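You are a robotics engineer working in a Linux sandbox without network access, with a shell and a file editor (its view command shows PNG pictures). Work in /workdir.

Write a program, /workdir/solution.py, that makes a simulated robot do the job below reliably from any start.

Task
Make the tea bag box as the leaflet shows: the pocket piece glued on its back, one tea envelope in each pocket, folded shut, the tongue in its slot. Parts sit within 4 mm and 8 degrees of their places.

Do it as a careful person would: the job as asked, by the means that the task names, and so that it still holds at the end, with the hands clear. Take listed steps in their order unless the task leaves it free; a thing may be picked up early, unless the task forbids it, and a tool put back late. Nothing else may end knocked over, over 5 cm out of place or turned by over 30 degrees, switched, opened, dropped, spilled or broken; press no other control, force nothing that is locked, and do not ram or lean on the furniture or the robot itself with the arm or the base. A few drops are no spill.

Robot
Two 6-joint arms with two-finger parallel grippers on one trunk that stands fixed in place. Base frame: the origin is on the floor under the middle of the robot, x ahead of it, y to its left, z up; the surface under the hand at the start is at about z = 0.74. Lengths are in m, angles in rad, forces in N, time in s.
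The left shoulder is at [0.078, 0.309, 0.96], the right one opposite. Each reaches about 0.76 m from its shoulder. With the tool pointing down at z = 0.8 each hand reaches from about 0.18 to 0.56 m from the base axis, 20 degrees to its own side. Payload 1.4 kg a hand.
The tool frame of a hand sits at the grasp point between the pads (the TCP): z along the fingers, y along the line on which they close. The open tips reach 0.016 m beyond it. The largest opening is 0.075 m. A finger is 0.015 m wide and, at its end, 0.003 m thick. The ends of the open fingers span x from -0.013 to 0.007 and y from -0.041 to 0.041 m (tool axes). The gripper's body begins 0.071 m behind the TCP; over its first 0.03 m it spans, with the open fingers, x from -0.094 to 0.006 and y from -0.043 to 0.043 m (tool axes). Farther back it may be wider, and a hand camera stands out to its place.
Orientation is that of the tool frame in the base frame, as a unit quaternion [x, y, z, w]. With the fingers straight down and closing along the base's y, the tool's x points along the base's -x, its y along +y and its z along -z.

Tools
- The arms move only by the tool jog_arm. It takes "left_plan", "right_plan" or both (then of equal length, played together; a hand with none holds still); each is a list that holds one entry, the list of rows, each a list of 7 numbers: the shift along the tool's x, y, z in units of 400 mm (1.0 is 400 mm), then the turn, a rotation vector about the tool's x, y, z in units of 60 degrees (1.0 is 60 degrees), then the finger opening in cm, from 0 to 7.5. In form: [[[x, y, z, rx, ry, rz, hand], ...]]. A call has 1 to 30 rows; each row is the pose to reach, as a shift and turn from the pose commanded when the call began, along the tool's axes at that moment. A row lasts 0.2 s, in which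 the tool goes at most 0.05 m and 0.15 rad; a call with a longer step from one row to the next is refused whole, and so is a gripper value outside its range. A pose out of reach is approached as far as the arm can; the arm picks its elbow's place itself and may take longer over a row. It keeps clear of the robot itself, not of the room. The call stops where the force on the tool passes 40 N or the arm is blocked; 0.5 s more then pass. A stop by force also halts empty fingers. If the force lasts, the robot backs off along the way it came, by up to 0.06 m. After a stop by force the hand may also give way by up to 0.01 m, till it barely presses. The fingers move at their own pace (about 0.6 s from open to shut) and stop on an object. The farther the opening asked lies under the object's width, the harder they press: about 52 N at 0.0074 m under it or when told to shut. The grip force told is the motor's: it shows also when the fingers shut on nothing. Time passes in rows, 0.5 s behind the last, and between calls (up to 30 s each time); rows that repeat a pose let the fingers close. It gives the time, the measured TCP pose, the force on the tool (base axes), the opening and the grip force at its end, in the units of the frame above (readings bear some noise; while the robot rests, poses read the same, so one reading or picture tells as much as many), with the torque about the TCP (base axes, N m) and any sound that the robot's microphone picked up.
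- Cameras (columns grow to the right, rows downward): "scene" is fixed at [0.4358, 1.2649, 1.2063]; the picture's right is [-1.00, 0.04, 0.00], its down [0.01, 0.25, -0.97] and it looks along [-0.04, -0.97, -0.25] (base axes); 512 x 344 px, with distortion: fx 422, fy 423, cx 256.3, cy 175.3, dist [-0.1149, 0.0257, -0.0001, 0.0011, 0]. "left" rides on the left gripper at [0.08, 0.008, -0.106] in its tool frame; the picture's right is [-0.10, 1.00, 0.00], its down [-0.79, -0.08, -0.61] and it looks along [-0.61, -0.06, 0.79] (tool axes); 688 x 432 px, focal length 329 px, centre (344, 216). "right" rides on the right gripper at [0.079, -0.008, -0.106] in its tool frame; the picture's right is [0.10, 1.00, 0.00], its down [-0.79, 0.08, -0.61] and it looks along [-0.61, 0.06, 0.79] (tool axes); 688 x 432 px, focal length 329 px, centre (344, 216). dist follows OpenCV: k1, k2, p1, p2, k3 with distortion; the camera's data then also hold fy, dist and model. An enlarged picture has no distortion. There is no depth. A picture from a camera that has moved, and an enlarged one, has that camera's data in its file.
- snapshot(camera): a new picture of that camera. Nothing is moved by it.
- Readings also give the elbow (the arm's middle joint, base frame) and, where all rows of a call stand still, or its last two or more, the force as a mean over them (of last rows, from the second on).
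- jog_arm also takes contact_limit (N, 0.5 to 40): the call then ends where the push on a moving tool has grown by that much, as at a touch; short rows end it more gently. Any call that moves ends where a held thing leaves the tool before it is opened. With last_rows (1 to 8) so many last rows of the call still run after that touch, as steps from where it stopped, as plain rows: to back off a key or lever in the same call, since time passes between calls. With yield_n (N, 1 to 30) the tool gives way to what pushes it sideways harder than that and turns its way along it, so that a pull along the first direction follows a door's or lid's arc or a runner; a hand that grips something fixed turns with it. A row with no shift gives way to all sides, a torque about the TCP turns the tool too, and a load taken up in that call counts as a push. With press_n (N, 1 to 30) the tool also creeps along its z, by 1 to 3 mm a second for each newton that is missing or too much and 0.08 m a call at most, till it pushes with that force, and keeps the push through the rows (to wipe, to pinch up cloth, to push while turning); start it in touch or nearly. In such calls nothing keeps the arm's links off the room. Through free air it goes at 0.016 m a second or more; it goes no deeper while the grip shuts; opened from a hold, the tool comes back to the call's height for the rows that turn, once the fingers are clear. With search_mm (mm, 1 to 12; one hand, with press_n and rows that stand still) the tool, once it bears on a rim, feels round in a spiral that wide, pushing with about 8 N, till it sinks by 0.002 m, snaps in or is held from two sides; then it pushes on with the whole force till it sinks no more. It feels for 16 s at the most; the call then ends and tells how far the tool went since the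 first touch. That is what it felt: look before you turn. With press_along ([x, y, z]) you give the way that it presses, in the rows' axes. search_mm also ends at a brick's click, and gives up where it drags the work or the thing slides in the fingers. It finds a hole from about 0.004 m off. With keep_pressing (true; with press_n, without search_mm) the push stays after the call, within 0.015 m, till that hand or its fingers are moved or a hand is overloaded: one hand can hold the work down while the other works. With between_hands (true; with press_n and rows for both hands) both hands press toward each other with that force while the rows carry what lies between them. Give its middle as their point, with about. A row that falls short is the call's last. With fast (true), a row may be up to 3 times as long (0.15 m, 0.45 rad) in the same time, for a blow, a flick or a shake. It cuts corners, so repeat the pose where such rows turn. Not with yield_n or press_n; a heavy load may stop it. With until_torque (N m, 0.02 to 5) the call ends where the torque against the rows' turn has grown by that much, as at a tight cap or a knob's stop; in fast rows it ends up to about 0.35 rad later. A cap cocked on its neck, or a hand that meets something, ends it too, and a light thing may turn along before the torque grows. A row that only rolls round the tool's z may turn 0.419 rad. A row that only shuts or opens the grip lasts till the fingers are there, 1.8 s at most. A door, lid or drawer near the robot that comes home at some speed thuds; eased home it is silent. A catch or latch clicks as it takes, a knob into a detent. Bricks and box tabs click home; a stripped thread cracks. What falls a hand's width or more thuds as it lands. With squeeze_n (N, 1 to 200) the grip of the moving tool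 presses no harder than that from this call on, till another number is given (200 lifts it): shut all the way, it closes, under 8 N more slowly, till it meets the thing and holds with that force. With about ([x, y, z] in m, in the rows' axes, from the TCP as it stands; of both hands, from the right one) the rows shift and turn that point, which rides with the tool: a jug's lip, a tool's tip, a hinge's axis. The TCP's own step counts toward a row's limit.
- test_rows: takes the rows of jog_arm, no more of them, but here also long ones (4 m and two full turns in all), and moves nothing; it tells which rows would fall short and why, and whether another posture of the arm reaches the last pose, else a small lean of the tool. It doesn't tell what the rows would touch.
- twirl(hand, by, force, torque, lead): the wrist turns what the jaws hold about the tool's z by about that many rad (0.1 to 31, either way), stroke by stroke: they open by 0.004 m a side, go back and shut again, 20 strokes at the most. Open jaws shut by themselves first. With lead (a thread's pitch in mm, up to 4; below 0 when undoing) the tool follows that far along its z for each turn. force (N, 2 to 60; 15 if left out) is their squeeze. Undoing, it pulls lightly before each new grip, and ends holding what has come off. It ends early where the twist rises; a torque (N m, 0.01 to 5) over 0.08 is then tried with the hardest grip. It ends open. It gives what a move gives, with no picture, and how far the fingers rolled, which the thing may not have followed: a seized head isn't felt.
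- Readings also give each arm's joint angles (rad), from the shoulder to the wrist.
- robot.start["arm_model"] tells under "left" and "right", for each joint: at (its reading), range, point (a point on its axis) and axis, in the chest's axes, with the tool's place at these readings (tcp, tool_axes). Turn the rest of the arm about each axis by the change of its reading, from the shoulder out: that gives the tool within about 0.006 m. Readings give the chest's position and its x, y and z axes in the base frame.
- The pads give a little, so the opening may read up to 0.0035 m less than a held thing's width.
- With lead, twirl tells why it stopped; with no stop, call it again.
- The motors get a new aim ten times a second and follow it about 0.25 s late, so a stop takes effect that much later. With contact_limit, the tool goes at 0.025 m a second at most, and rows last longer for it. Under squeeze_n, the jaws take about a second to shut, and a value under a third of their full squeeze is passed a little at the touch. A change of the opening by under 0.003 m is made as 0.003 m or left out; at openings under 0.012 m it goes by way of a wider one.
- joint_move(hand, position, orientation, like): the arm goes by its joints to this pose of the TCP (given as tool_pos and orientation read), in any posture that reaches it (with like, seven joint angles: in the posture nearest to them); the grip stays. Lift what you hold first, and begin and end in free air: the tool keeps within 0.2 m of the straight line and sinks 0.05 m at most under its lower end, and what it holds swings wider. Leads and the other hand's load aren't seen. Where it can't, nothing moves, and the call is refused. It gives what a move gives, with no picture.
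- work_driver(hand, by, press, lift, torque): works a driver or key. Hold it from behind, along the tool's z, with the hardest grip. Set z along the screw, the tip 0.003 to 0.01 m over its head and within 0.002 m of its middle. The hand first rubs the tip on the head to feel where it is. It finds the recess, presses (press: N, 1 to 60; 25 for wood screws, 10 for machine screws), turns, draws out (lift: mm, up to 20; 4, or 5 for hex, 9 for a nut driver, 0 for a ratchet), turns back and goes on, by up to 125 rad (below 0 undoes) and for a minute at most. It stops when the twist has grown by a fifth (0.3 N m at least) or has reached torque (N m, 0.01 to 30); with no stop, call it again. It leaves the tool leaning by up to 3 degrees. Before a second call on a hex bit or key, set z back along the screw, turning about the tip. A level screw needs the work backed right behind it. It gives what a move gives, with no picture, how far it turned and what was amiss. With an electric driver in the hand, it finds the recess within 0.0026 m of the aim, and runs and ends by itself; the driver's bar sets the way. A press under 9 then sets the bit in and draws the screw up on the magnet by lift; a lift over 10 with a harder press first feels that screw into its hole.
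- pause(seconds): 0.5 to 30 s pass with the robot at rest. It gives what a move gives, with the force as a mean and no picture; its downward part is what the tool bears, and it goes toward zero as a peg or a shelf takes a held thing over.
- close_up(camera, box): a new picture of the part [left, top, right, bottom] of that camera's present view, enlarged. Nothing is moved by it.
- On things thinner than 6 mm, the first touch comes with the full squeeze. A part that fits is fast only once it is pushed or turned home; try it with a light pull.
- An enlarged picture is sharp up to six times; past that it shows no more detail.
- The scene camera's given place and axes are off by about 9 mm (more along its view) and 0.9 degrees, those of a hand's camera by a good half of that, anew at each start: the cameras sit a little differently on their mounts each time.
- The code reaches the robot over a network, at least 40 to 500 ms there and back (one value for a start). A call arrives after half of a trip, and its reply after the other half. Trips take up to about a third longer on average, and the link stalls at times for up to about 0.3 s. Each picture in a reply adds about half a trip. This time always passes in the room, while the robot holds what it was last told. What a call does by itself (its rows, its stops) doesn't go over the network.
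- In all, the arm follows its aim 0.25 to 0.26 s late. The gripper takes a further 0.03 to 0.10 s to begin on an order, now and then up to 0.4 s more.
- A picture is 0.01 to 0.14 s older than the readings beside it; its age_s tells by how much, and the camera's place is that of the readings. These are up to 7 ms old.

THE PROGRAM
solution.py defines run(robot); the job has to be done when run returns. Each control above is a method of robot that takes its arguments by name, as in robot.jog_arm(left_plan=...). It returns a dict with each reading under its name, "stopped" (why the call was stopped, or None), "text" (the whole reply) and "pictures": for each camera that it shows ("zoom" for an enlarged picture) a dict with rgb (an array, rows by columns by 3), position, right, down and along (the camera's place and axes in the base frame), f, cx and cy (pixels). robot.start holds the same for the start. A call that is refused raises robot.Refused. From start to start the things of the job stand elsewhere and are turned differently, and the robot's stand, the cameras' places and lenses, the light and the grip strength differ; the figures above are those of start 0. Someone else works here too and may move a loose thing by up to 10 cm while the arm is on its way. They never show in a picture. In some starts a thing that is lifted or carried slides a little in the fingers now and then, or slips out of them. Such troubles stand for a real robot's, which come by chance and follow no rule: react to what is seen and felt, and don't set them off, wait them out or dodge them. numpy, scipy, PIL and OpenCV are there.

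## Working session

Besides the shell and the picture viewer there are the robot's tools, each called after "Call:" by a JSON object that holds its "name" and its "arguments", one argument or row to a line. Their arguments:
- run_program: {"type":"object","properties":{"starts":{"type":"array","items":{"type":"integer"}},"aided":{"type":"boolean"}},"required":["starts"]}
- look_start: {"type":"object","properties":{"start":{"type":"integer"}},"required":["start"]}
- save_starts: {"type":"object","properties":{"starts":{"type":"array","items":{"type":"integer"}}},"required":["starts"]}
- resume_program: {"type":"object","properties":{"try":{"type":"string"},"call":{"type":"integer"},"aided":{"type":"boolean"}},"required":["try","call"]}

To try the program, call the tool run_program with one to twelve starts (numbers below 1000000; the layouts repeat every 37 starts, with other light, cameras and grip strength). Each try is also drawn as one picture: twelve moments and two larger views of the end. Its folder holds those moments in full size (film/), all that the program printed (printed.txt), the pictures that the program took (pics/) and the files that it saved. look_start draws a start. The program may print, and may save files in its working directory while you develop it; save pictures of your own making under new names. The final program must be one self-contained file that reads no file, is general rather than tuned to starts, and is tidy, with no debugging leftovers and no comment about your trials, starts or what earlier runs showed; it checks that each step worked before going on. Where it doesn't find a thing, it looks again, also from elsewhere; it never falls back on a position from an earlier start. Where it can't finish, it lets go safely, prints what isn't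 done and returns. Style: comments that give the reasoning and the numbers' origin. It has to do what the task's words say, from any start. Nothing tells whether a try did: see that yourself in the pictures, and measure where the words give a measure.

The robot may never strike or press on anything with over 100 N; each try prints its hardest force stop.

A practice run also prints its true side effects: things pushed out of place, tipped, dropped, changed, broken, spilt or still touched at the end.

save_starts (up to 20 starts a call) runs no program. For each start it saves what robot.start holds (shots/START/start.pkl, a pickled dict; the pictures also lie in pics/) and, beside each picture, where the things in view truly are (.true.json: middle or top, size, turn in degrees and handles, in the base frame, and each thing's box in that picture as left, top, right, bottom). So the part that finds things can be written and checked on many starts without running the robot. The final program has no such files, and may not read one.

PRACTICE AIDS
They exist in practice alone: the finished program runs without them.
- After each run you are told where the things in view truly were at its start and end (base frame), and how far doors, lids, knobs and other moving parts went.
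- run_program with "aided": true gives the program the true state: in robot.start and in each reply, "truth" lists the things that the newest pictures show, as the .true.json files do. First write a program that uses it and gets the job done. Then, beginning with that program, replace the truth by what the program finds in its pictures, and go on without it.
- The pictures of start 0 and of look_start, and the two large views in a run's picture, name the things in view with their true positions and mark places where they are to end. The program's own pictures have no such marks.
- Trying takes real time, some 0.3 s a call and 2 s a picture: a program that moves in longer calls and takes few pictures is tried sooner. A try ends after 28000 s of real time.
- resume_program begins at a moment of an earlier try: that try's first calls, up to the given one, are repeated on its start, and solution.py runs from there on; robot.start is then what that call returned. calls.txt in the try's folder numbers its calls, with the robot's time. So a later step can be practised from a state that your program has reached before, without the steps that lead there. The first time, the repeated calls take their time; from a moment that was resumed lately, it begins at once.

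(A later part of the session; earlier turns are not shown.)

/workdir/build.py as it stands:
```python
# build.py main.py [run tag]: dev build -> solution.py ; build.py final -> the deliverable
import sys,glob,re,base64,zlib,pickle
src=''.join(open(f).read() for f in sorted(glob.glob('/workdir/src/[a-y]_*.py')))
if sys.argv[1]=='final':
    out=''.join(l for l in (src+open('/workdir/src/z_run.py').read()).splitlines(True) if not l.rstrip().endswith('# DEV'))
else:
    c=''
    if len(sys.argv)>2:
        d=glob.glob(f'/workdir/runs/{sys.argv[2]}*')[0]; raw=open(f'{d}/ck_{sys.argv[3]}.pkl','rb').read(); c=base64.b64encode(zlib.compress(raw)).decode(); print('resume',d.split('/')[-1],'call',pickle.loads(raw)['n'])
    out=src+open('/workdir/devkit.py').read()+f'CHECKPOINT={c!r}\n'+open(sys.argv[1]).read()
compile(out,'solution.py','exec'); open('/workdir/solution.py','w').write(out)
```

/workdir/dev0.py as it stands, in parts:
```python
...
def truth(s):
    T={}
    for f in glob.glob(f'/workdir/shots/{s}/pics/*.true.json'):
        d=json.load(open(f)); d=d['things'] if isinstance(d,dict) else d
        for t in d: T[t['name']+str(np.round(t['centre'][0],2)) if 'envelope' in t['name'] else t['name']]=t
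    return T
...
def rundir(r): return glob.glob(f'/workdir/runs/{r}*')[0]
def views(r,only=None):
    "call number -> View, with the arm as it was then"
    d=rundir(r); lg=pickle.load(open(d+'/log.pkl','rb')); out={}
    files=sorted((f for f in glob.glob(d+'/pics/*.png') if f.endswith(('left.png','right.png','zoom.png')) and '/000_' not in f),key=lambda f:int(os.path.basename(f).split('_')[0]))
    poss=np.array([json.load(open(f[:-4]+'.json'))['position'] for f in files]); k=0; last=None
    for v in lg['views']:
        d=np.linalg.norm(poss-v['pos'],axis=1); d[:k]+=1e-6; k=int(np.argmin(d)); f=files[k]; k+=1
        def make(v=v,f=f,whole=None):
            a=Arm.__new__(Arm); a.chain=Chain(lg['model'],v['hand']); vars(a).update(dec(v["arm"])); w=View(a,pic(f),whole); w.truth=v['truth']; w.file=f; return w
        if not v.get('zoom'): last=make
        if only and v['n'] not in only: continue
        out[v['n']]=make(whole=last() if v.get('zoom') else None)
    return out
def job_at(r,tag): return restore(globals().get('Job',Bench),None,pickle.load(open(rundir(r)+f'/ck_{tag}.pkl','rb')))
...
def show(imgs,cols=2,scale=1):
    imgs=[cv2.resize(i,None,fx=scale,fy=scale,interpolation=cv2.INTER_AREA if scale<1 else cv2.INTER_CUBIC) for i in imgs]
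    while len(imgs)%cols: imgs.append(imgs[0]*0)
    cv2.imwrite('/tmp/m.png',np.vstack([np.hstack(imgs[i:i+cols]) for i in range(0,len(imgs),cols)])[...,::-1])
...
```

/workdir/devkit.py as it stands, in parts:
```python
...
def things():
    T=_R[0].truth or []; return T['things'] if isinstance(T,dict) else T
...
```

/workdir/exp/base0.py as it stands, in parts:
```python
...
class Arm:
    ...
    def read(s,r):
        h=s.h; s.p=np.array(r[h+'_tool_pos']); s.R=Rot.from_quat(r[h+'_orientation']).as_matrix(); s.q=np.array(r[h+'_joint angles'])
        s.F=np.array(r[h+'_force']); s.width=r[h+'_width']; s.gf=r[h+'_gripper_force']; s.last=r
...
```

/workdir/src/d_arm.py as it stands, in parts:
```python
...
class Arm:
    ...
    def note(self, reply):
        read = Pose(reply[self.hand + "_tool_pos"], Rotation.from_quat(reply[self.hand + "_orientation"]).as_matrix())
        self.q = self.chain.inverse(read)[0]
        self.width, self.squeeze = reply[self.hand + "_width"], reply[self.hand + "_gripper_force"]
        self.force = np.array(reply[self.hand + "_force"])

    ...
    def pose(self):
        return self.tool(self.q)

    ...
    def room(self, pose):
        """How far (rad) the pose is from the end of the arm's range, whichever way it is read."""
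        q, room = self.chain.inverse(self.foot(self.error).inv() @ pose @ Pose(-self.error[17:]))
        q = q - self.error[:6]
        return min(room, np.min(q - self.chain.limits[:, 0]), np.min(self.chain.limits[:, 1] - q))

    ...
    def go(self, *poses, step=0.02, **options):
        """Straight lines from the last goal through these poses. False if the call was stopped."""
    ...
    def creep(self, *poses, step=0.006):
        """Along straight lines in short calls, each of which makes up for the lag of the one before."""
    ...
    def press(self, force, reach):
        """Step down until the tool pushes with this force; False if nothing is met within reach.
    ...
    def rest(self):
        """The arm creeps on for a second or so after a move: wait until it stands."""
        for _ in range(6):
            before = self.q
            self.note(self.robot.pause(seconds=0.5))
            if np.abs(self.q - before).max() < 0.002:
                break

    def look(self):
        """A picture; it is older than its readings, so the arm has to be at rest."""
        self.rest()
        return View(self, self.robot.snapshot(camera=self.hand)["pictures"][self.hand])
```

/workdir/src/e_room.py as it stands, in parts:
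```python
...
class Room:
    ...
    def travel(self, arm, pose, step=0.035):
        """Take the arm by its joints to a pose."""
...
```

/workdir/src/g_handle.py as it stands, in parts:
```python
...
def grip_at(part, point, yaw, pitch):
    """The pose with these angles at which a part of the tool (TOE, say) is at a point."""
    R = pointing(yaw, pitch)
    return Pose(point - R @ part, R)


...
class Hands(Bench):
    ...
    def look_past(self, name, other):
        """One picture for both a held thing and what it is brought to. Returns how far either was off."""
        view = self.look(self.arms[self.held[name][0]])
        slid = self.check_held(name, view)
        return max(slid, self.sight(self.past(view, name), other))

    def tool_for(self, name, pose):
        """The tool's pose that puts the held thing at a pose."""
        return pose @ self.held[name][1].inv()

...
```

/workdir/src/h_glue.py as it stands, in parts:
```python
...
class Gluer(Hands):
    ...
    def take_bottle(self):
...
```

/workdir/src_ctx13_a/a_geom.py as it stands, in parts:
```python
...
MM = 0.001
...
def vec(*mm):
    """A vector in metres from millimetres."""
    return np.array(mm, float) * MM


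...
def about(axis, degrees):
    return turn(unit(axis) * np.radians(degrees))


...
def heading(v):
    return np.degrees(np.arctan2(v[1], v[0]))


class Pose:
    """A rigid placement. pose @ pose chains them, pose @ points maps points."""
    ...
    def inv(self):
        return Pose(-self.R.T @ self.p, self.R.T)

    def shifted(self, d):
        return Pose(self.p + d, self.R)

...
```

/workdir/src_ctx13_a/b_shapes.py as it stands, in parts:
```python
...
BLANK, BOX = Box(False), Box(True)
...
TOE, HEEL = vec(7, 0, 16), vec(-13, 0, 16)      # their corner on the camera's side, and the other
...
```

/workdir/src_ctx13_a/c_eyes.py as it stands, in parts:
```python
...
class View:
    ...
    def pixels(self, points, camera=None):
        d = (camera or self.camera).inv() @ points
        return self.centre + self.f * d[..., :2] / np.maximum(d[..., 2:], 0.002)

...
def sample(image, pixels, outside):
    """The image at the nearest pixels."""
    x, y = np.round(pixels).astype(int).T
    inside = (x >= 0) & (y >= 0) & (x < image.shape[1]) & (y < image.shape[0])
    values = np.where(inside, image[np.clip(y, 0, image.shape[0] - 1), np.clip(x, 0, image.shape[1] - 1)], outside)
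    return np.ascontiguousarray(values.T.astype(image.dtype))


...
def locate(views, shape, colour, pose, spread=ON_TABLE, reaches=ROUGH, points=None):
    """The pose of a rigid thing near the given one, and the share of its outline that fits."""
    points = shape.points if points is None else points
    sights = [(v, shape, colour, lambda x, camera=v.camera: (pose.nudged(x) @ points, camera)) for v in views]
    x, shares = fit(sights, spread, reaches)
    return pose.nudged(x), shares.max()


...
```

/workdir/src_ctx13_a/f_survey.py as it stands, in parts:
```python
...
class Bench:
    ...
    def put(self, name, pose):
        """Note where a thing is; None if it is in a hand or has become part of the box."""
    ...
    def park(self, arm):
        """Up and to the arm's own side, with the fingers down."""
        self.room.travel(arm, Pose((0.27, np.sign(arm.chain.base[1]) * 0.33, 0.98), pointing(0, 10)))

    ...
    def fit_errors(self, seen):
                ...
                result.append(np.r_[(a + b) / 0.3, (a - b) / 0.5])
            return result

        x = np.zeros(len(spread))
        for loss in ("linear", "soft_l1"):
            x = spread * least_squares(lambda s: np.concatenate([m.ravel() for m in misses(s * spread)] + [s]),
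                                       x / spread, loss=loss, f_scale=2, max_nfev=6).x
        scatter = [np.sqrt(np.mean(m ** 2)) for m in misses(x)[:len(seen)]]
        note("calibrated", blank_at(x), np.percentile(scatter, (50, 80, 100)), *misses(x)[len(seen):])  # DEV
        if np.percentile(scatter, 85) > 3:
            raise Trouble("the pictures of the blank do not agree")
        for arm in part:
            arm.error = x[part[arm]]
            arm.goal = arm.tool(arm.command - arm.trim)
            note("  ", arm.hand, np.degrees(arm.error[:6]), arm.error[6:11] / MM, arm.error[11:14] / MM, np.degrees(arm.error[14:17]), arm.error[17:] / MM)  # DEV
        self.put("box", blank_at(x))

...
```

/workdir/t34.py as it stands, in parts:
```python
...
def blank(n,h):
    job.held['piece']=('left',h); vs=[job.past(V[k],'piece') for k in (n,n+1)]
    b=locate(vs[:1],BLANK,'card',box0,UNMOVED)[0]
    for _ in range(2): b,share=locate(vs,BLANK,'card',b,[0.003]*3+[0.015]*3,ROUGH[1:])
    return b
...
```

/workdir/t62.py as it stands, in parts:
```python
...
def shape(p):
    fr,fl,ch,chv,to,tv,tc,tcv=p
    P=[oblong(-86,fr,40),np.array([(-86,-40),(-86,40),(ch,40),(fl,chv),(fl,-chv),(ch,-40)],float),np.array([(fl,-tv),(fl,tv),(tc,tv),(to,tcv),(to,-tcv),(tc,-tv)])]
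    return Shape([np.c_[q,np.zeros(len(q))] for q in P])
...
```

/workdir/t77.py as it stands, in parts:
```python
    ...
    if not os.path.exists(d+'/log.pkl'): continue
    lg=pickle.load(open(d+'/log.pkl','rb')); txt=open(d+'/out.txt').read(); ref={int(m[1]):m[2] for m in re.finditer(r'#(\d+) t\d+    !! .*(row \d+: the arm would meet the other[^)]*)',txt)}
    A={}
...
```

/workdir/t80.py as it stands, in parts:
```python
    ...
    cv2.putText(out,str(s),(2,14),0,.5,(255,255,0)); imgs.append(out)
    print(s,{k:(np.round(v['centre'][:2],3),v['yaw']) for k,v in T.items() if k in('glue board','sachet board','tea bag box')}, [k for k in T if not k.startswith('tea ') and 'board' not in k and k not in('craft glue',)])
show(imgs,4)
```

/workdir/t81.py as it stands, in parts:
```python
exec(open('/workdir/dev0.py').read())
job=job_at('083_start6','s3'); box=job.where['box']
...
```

```bash
cd /workdir && cat > m40.py <<'E'
S=[1]
def centre(): return np.array([t['centre'] for t in things() if t['name']=='tea bag box'][0])
def drag(job,tag,u=115):
    arm=job.right; blank=job.where['box']; job.park(job.left); job.robot.pause(seconds=12); S[0]*=-1
    def tips(pose,u):
        point=pose@vec(u,0,0); return grip_at(HEEL,point,heading(point-arm.chain.base),20)
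    arm.opening=0; job.room.travel(arm,tips(blank,u).shifted(Z*.03)); job.look(arm); a=centre()
    arm.creep(tips(blank,u).shifted(Z*.004),step=.015); arm.press(5,.012); d=blank.R@vec(22*S[0],0,0)
    for share in np.linspace(0,1,3)[1:]:
        arm.go(tips(blank.shifted(d*share),u).shifted(Z*(arm.goal@HEEL-blank.p)[2])); arm.press(5,.004)
    arm.go(arm.goal.shifted(Z*.03)); job.look(arm); m=np.linalg.norm(centre()-a)/MM; note('TEST',tag,'moved',m); job.put('box',blank.shifted(centre()-a)); job.park(arm)
    return m>2.5
def bead(job,v,u0,u1,w):
    arm=job.left; ahead=heading(job.where['box'].p-arm.chain.base)
    def nozzle(u,w): return job.tool_for('bottle',Pose(job.where['box']@vec(u,v,w),about(Z,ahead)))
    job.room.travel(arm,nozzle(u0,30)); job.look_past('bottle','box'); arm.creep(nozzle(u0,8),step=.015); arm.creep(nozzle(u0,w),step=.002); arm.rest(); f=arm.force[2]
    if u1!=u0: arm.creep(nozzle(u1,w),step=.008)
    note('  bead',v,u0,u1,f,arm.force[2]); arm.go(nozzle(u1,20))
def main(job):
    drag(job,'control'); job.take_bottle()
    for stage in STAGES:
        for b in stage: bead(job,*b,W)
        job.look(job.left)
        if not drag(job,str(stage)) and not drag(job,'again'): break
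W=3
STAGES=[[(0,-30,30)],[(-10,-30,30),(10,-30,30)],[(-20,-10,10),(20,-10,10)],[(-30,-10,10),(30,-10,10)],[(-19,18,26)],[(19,18,26)],[(-19,-26,-18),(19,-26,-18)],[(-29,20,30)],[(29,20,30)],[(-29,-30,-20),(29,-30,-20)]]
E
python3 build.py m40.py 083_start8 s2
```

```text
resume 083_start8 call 163
```

Call:
{"name": "resume_program", "arguments": {
  "try": "083_start8",
  "call": 163,
  "aided": true
}}

```text
start 8: the program ran to its end; ended at 950 s after 467 calls; force stops 0; side effects: cozy glue is still touched; picture: runs/092_start8/film.png
truly, at the start (base frame, m): tea bag box middle [0.347, -0.015, 0.741], turned 42.0 degrees; pleated pocket piece middle [0.293, 0.246, 0.792], turned -81.0 degrees; tea envelope middle [0.466, -0.256, 0.782], turned -88.0 degrees; tea envelope middle [0.286, -0.262, 0.782], turned -88.0 degrees; tea envelope middle [0.376, -0.259, 0.782], turned -88.0 degrees; tea bag box top middle [0.303, 0.034, 0.741], turned to 0.0 degrees (shut 90.0, open 0.0); tea bag box flap middle [0.28, 0.06, 0.741], turned to 0.0 degrees (shut 90.0, open 0.0); tea bag box tongue middle [0.267, 0.074, 0.741], turned to 0.0 degrees (shut 90.0, open 0.0); sachet board middle [0.376, -0.259, 0.753], turned -88.0 degrees; craft glue middle [0.434, 0.268, 0.814], turned -81.0 degrees; tea bag box bottom middle [0.391, -0.064, 0.741], turned to 0.0 degrees (shut 90.0, open 0.0); glue board middle [0.35, 0.255, 0.765], turned -81.0 degrees; tea bag box front middle [0.433, -0.111, 0.741], turned to 0.0 degrees (shut 90.0, open 0.0); leaflet middle [0.723, -0.143, 0.873], turned -71.0 degrees
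truly, at the end (base frame, m): tea bag box middle [0.354, 0.002, 0.741], turned 44.0 degrees; pleated pocket piece middle [0.397, 0.129, 0.758], turned 134.0 degrees; tea envelope middle [0.466, -0.256, 0.782], turned -88.0 degrees; tea envelope middle [0.286, -0.262, 0.782], turned -88.0 degrees; tea envelope middle [0.376, -0.259, 0.782], turned -88.0 degrees; craft glue middle [0.276, 0.328, 0.95], turned -79.0 degrees; glue board middle [0.35, 0.255, 0.765], turned -81.0 degrees; sachet board middle [0.376, -0.259, 0.753], turned -88.0 degrees; tea bag box tongue middle [0.271, 0.088, 0.741], turned to -0.0 degrees (shut 90.0, open 0.0); tea bag box flap middle [0.284, 0.074, 0.741], turned to -0.0 degrees (shut 90.0, open 0.0); tea bag box top middle [0.308, 0.049, 0.741], turned to 0.1 degrees (shut 90.0, open 0.0); tea bag box front middle [0.443, -0.091, 0.741], turned to 0.0 degrees (shut 90.0, open 0.0); tea bag box bottom middle [0.399, -0.045, 0.741], turned to -0.0 degrees (shut 90.0, open 0.0); tea towel middle [0.576, 0.517, 0.761], its own corners [[0.457, 0.588, 0.747], [0.457, 0.432, 0.759], [0.693, 0.446, 0.747], [0.693, 0.587, 0.747]], 32% lying open; linen tray middle [0.575, 0.515, 0.76], turned -90.0 degrees
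truly, parts that move: tea bag box top turns from 90 (shut) to 0 (open) degrees: 0 at the start, 0 to 0.2 on the way, 0.1 at the end; tea bag box flap turns from 90 (shut) to 0 (open) degrees: 0 at the start, 0 to 0 on the way, -0 at the end; tea bag box tongue turns from 90 (shut) to 0 (open) degrees: 0 at the start, 0 to 0 on the way, -0 at the end; tea bag box bottom turns from 90 (shut) to 0 (open) degrees: 0 at the start, -0.1 to 0.1 on the way, -0 at the end; tea bag box front turns from 90 (shut) to 0 (open) degrees: 0 at the start, 0 to 0.1 on the way, 0 at the end
```

```bash
cd /workdir && ./o 092 200 | tail -40
```

```text
/workdir/runs/092_start8
#180 t286 TEST control moved 10.0
#198 t308   shut on bottle 0.0286 27.1 [-0.2 0.2 2.4]
#205 t315   held bottle 0.6887 ([42.7  0.1 71.2] mm, [   0.3 -150.8   -0.2] deg) [0.42 0.06 0.2 ] [ 0.04 -0.94 -0.03]
#223 t337   bead 0 -30 30 0.2 -1.0
#247 t375 TEST [(0, -30, 30)] moved 5.3852
#265 t399   bead -10 -30 30 0.1 0.0
#284 t420   bead 10 -30 30 -0.7 -0.2
#304 t455 TEST [(-10, -30, 30), (10, -30, 30)] moved 9.2195
#317 t473   bead -20 -10 10 0.0 -0.6
#331 t489   bead 20 -10 10 -0.1 -0.4
#352 t524 TEST [(-20, -10, 10), (20, -10, 10)] moved 14.4222
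#365 t543   bead -30 -10 10 0.4 0.7
#378 t557   bead 30 -10 10 -0.4 -0.2
#400 t594 TEST [(-30, -10, 10), (30, -10, 10)] moved 7.8102
#413 t613   bead -19 18 26 1.6 0.4
#434 t649 TEST [(-19, 18, 26)] moved 12.53
#446 t666   bead 19 18 26 1.6 0.1
#469 t704 TEST [(19, 18, 26)] moved 9.8995
#482 t723   bead -19 -26 -18 -0.2 -0.5
#494 t735   bead 19 -26 -18 0.7 -0.5
#515 t771 TEST [(-19, -26, -18), (19, -26, -18)] moved 8.9443
#527 t788   bead -29 20 30 1.0 0.4
#548 t824 TEST [(-29, 20, 30)] moved 9.2195
#561 t843   bead 29 20 30 0.1 -0.3
#583 t880 TEST [(29, 20, 30)] moved 10.2956
#595 t898   bead -29 -30 -20 0.4 -0.7
#607 t910   bead 29 -30 -20 0.0 1.2
#629 t947 TEST [(-29, -30, -20), (29, -30, -20)] moved 11.3137
#630 t950 end cpu 8.9015
```

```bash
cd /workdir && cat > t82.py <<'E'
exec(open('/workdir/dev0.py').read())
def top(v,box,ur=(-55,55),vr=(-45,45),s=3):
    us=np.arange(*ur,1/s); vs=np.arange(*vr,1/s)[::-1]
    P=np.dstack([*np.meshgrid(us,vs),np.zeros((len(vs),len(us)))])*MM
    px=v.pixels((box@P.reshape(-1,3))).reshape(len(vs),len(us),2).astype('f4')
    return cv2.remap(v.rgb,px[...,0],px[...,1],cv2.INTER_CUBIC)
ims=[]
for r,st in (('090','6'),('091','8'),('092','8')):
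    V=views(r+'_start'+st); ks=[k for k in V if V[k].arm.hand=='left']; v=V[ks[-1]]
    job=job_at('083_start'+st,'s2'); t=[t for t in (v.truth['things'] if isinstance(v.truth,dict) else v.truth) if t['name']=='tea bag box'][0]
    box=locate([v],BLANK,'card',Pose((*t['centre'][:2],.7415),about(Z,t['yaw']-90)))[0]
    im=top(v,box); cv2.putText(im,r,(2,14),0,.5,(255,255,0)); ims.append(im)
show(ims,3)
E
python3 t82.py
```

```text
(no output)
```

View /tmp/m.png

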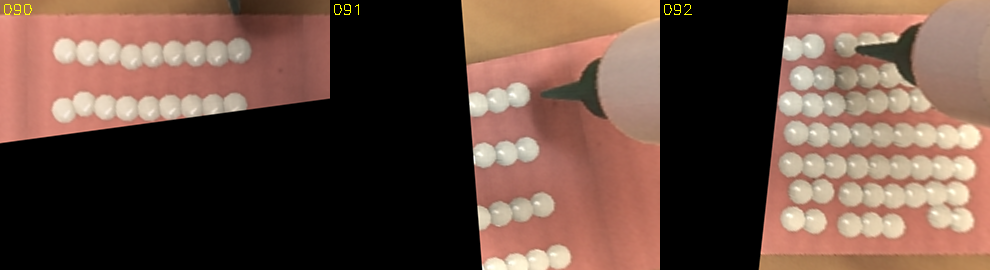

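```bash
cd /workdir && python3 - <<'E'
s=open('m40.py').read()
s=s[:s.index('def bead')]+'''def bead(job,v,u0,u1,w):
    arm=job.left; ahead=heading(job.where['box'].p-arm.chain.base)
    def nozzle(u,w): return job.tool_for('bottle',Pose(job.where['box']@vec(u,v,w),about(Z,ahead)))
    def h(): return ((job.where['box'].inv()@(arm.pose@job.held['bottle'][1]).p)[2]/MM,arm.force[2])
    job.room.travel(arm,nozzle(u0,30)); job.look_past('bottle','box'); arm.creep(nozzle(u0,8),step=.015); arm.creep(nozzle(u0,w),step=.002); arm.rest(); hs=[h()]
    for u in np.linspace(u0,u1,9)[1:]: arm.creep(nozzle(u,w),step=.01); hs.append(h())
    note('  bead',v,u0,u1,w,*np.array(hs).T); arm.go(nozzle(u1,20))
def main(job):
    job.take_bottle()
    for stage in STAGES:
        for b in stage: bead(job,*b)
        job.look(job.left); job.robot.pause(seconds=30); job.robot.pause(seconds=30)
        if not drag(job,str(stage)) and not drag(job,'again'): break
STAGES=[[(v,-30,30,3) for v in(-27,-9,9,27)],[(18,-30,30,1.5)],[(-18,-30,30,.5)],[(0,-30,30,-1)]]
'''
open('m41.py','w').write(s)
E
python3 build.py m41.py 083_start8 s2
```

```text
resume 083_start8 call 163
```

Call:
{"name": "resume_program", "arguments": {
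  "try": "083_start8",
  "call": 163,
  "aided": true
}}

```text
start 8: the program ran to its end; ended at 882 s after 279 calls; force stops 0; side effects: cozy glue is still touched; picture: runs/093_start8/film.png
truly, at the start (base frame, m): tea bag box middle [0.347, -0.015, 0.741], turned 42.0 degrees; pleated pocket piece middle [0.293, 0.246, 0.792], turned -81.0 degrees; tea envelope middle [0.466, -0.256, 0.782], turned -88.0 degrees; tea envelope middle [0.286, -0.262, 0.782], turned -88.0 degrees; tea envelope middle [0.376, -0.259, 0.782], turned -88.0 degrees; tea bag box top middle [0.303, 0.034, 0.741], turned to 0.0 degrees (shut 90.0, open 0.0); tea bag box flap middle [0.28, 0.06, 0.741], turned to 0.0 degrees (shut 90.0, open 0.0); tea bag box tongue middle [0.267, 0.074, 0.741], turned to 0.0 degrees (shut 90.0, open 0.0); sachet board middle [0.376, -0.259, 0.753], turned -88.0 degrees; craft glue middle [0.434, 0.268, 0.814], turned -81.0 degrees; tea bag box bottom middle [0.391, -0.064, 0.741], turned to 0.0 degrees (shut 90.0, open 0.0); glue board middle [0.35, 0.255, 0.765], turned -81.0 degrees; tea bag box front middle [0.433, -0.111, 0.741], turned to 0.0 degrees (shut 90.0, open 0.0); leaflet middle [0.723, -0.143, 0.873], turned -71.0 degrees
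truly, at the end (base frame, m): tea bag box middle [0.347, -0.01, 0.741], turned 43.0 degrees; pleated pocket piece middle [0.397, 0.129, 0.758], turned 134.0 degrees; tea envelope middle [0.466, -0.256, 0.782], turned -88.0 degrees; tea envelope middle [0.286, -0.262, 0.782], turned -88.0 degrees; tea envelope middle [0.376, -0.259, 0.782], turned -88.0 degrees; craft glue middle [0.266, 0.33, 0.952], turned -81.0 degrees; glue board middle [0.35, 0.255, 0.765], turned -81.0 degrees; sachet board middle [0.376, -0.259, 0.753], turned -88.0 degrees; tea bag box tongue middle [0.265, 0.078, 0.741], turned to -0.0 degrees (shut 90.0, open 0.0); tea bag box flap middle [0.278, 0.064, 0.741], turned to -0.0 degrees (shut 90.0, open 0.0); tea bag box front middle [0.434, -0.104, 0.741], turned to 0.0 degrees (shut 90.0, open 0.0); tea bag box top middle [0.302, 0.039, 0.741], turned to 0.4 degrees (shut 90.0, open 0.0); tea bag box bottom middle [0.391, -0.057, 0.741], turned to -0.0 degrees (shut 90.0, open 0.0); tea towel middle [0.576, 0.517, 0.761], its own corners [[0.457, 0.588, 0.747], [0.457, 0.432, 0.759], [0.693, 0.446, 0.747], [0.693, 0.587, 0.747]], 32% lying open; linen tray middle [0.575, 0.515, 0.76], turned -90.0 degrees
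truly, parts that move: tea bag box top turns from 90 (shut) to 0 (open) degrees: 0 at the start, 0 to 0.4 on the way, 0.4 at the end; tea bag box flap turns from 90 (shut) to 0 (open) degrees: 0 at the start, 0 to 0 on the way, -0 at the end; tea bag box tongue turns from 90 (shut) to 0 (open) degrees: 0 at the start, 0 to 0 on the way, -0 at the end; tea bag box bottom turns from 90 (shut) to 0 (open) degrees: 0 at the start, 0 to 0.2 on the way, -0 at the end; tea bag box front turns from 90 (shut) to 0 (open) degrees: 0 at the start, 0 to 0.1 on the way, 0 at the end
```

```bash
cd /workdir && ./o 093 220 | tail -40
```

```text
/workdir/runs/093_start8
#182 t277   shut on bottle 0.0286 25.8 [ 0.1 -0.4 -0.2]
#189 t284   held bottle 0.6788 ([42.2 -0.2 72.4] mm, [  -0.1 -150.7   -0.2] deg) [ 0.36 -0.23 0.53] [-0.01 -0.74 -0.01]
#206 t305   bead -27 -30 30 3 [2.69 1.51 3.47 3.52 3.22 3.55 2.18 3.2 3.74] [ 0.5 -0.3 -0.8 -0.3 -0.2 -0.7 -0.8 -0.2 -0.4]
#225 t326   bead -9 -30 30 3 [2.66 3.4 2.67 2.39 3.29 2.72 3.12 2.14 3.94] [ 0.8 -0.5 -0.4 -0.2 0. -0.1 0.4 -0.5 0. ]
#245 t348   bead 9 -30 30 3 [3.38 3.21 2.86 2.78 3.4 2.92 3.43 3.23 2.57] [ 0.4 -0.2 0.9 0.8 -1. -0.8 -0.5 -0.4 0.1]
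#264 t368   bead 27 -30 30 3 [2.55 2.82 2.57 2.38 3.21 3.01 3.1 3.46 3.08] [ 1. -0.3 0.1 -0.6 0.2 0.2 -0.3 -0.2 -1.1]
#290 t469 TEST [(-27, -30, 30, 3), (-9, -30, 30, 3), (9, -30, 30, 3), (27, -30, 30, 3)] moved 8.6023
#310 t495   bead 18 -30 30 1.5 [1.79 1.59 1.89 1.51 1.23 1.76 1.28 1.11 0.91] [ 0.6 0. 0.2 5.5 0.9 -0.7 1.4 1.8 3.6]
#333 t592 TEST [(18, -30, 30, 1.5)] moved 8.0623
#352 t618   bead -18 -30 30 0.5 [1.15 1.02 1.21 0.96 0.99 0.67 0.49 0.32 0.06] [4.7 2.4 2.2 3.1 1.4 4.4 3.6 6.4 5.4]
#377 t718 TEST [(-18, -30, 30, 0.5)] moved 9.8995
#382 t727   held bottle 0.5712 ([46.4  0.2 70.6] mm, [  -0.1 -146.6   -0.3] deg) [ 4.28 0.39 -1.76] [ 0.09 4.1 -0.03]
#398 t746   bead 0 -30 30 -1 [-0.02 -0.14 -0.34 -0.71 -1.32 -2.17 -2.17 -1.59 -1.56] [ 4.9 1.3 3.2 4.2 3.5 3.4 1.2 -0.1 0.6]
#421 t843 TEST [(0, -30, 30, -1)] moved 0.0
#441 t878 TEST again moved 0.0
#442 t882 end cpu 5.886
```

```bash
cd /workdir
cat > t83.py <<'E'
exec(open('/workdir/dev0.py').read())
ims=[]
for s in (3,5,6,8,9,16):
    r=f'083_start{s}'; job=job_at(r,'s1'); lg=pickle.load(open(rundir(r)+'/log.pkl','rb'))
    n1=[int(l.split()[0][1:]) for l in open(rundir(r)+'/out.txt') if 'calibrated' in l][0]
    V=views(r,[v['n'] for v in lg['views'] if v['n']<=n1]); xs=np.arange(.45,.1,-.002); ys=np.arange(.5,-.5,-.004)
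    P=np.stack(np.meshgrid(xs,ys,indexing='ij'),-1); P=np.dstack([P,np.full(P.shape[:2],.74)]).reshape(-1,3); acc=[]
    for v in V.values():
        v.arm.error=job.arms[v.arm.hand].error; px=v.pixels(P); ok=sample(v.hidden,px,1)==0
        c=np.stack([sample(np.ascontiguousarray(v.rgb[...,k]),px,0) for k in range(3)],-1).astype(float); c[~ok]=np.nan; acc.append(c.reshape(len(xs),len(ys),3))
    im=np.nan_to_num(np.nanmedian(acc,0)).astype(np.uint8); im=cv2.resize(im,(400,175)); cv2.putText(im,str(s),(2,14),0,.5,(255,255,0)); ims.append(im)
    print(s,(job.room.blocks['glue board'][0].p[0]+job.room.blocks['rack'][0].p[0])/2)
show(ims,3)
E
python3 t83.py 2>&1 | grep -v Warn | tail
```

```text
  im=np.nan_to_num(np.nanmedian(acc,0)).astype(np.uint8); im=cv2.resize(im,(400,175)); cv2.putText(im,str(s),(2,14),0,.5,(255,255,0)); ims.append(im)
3 0.4932777685810462
5 0.4400356068381893
6 0.4919951927335531
8 0.35245824283853655
9 0.3885349482442174
16 0.4779336980100879
```

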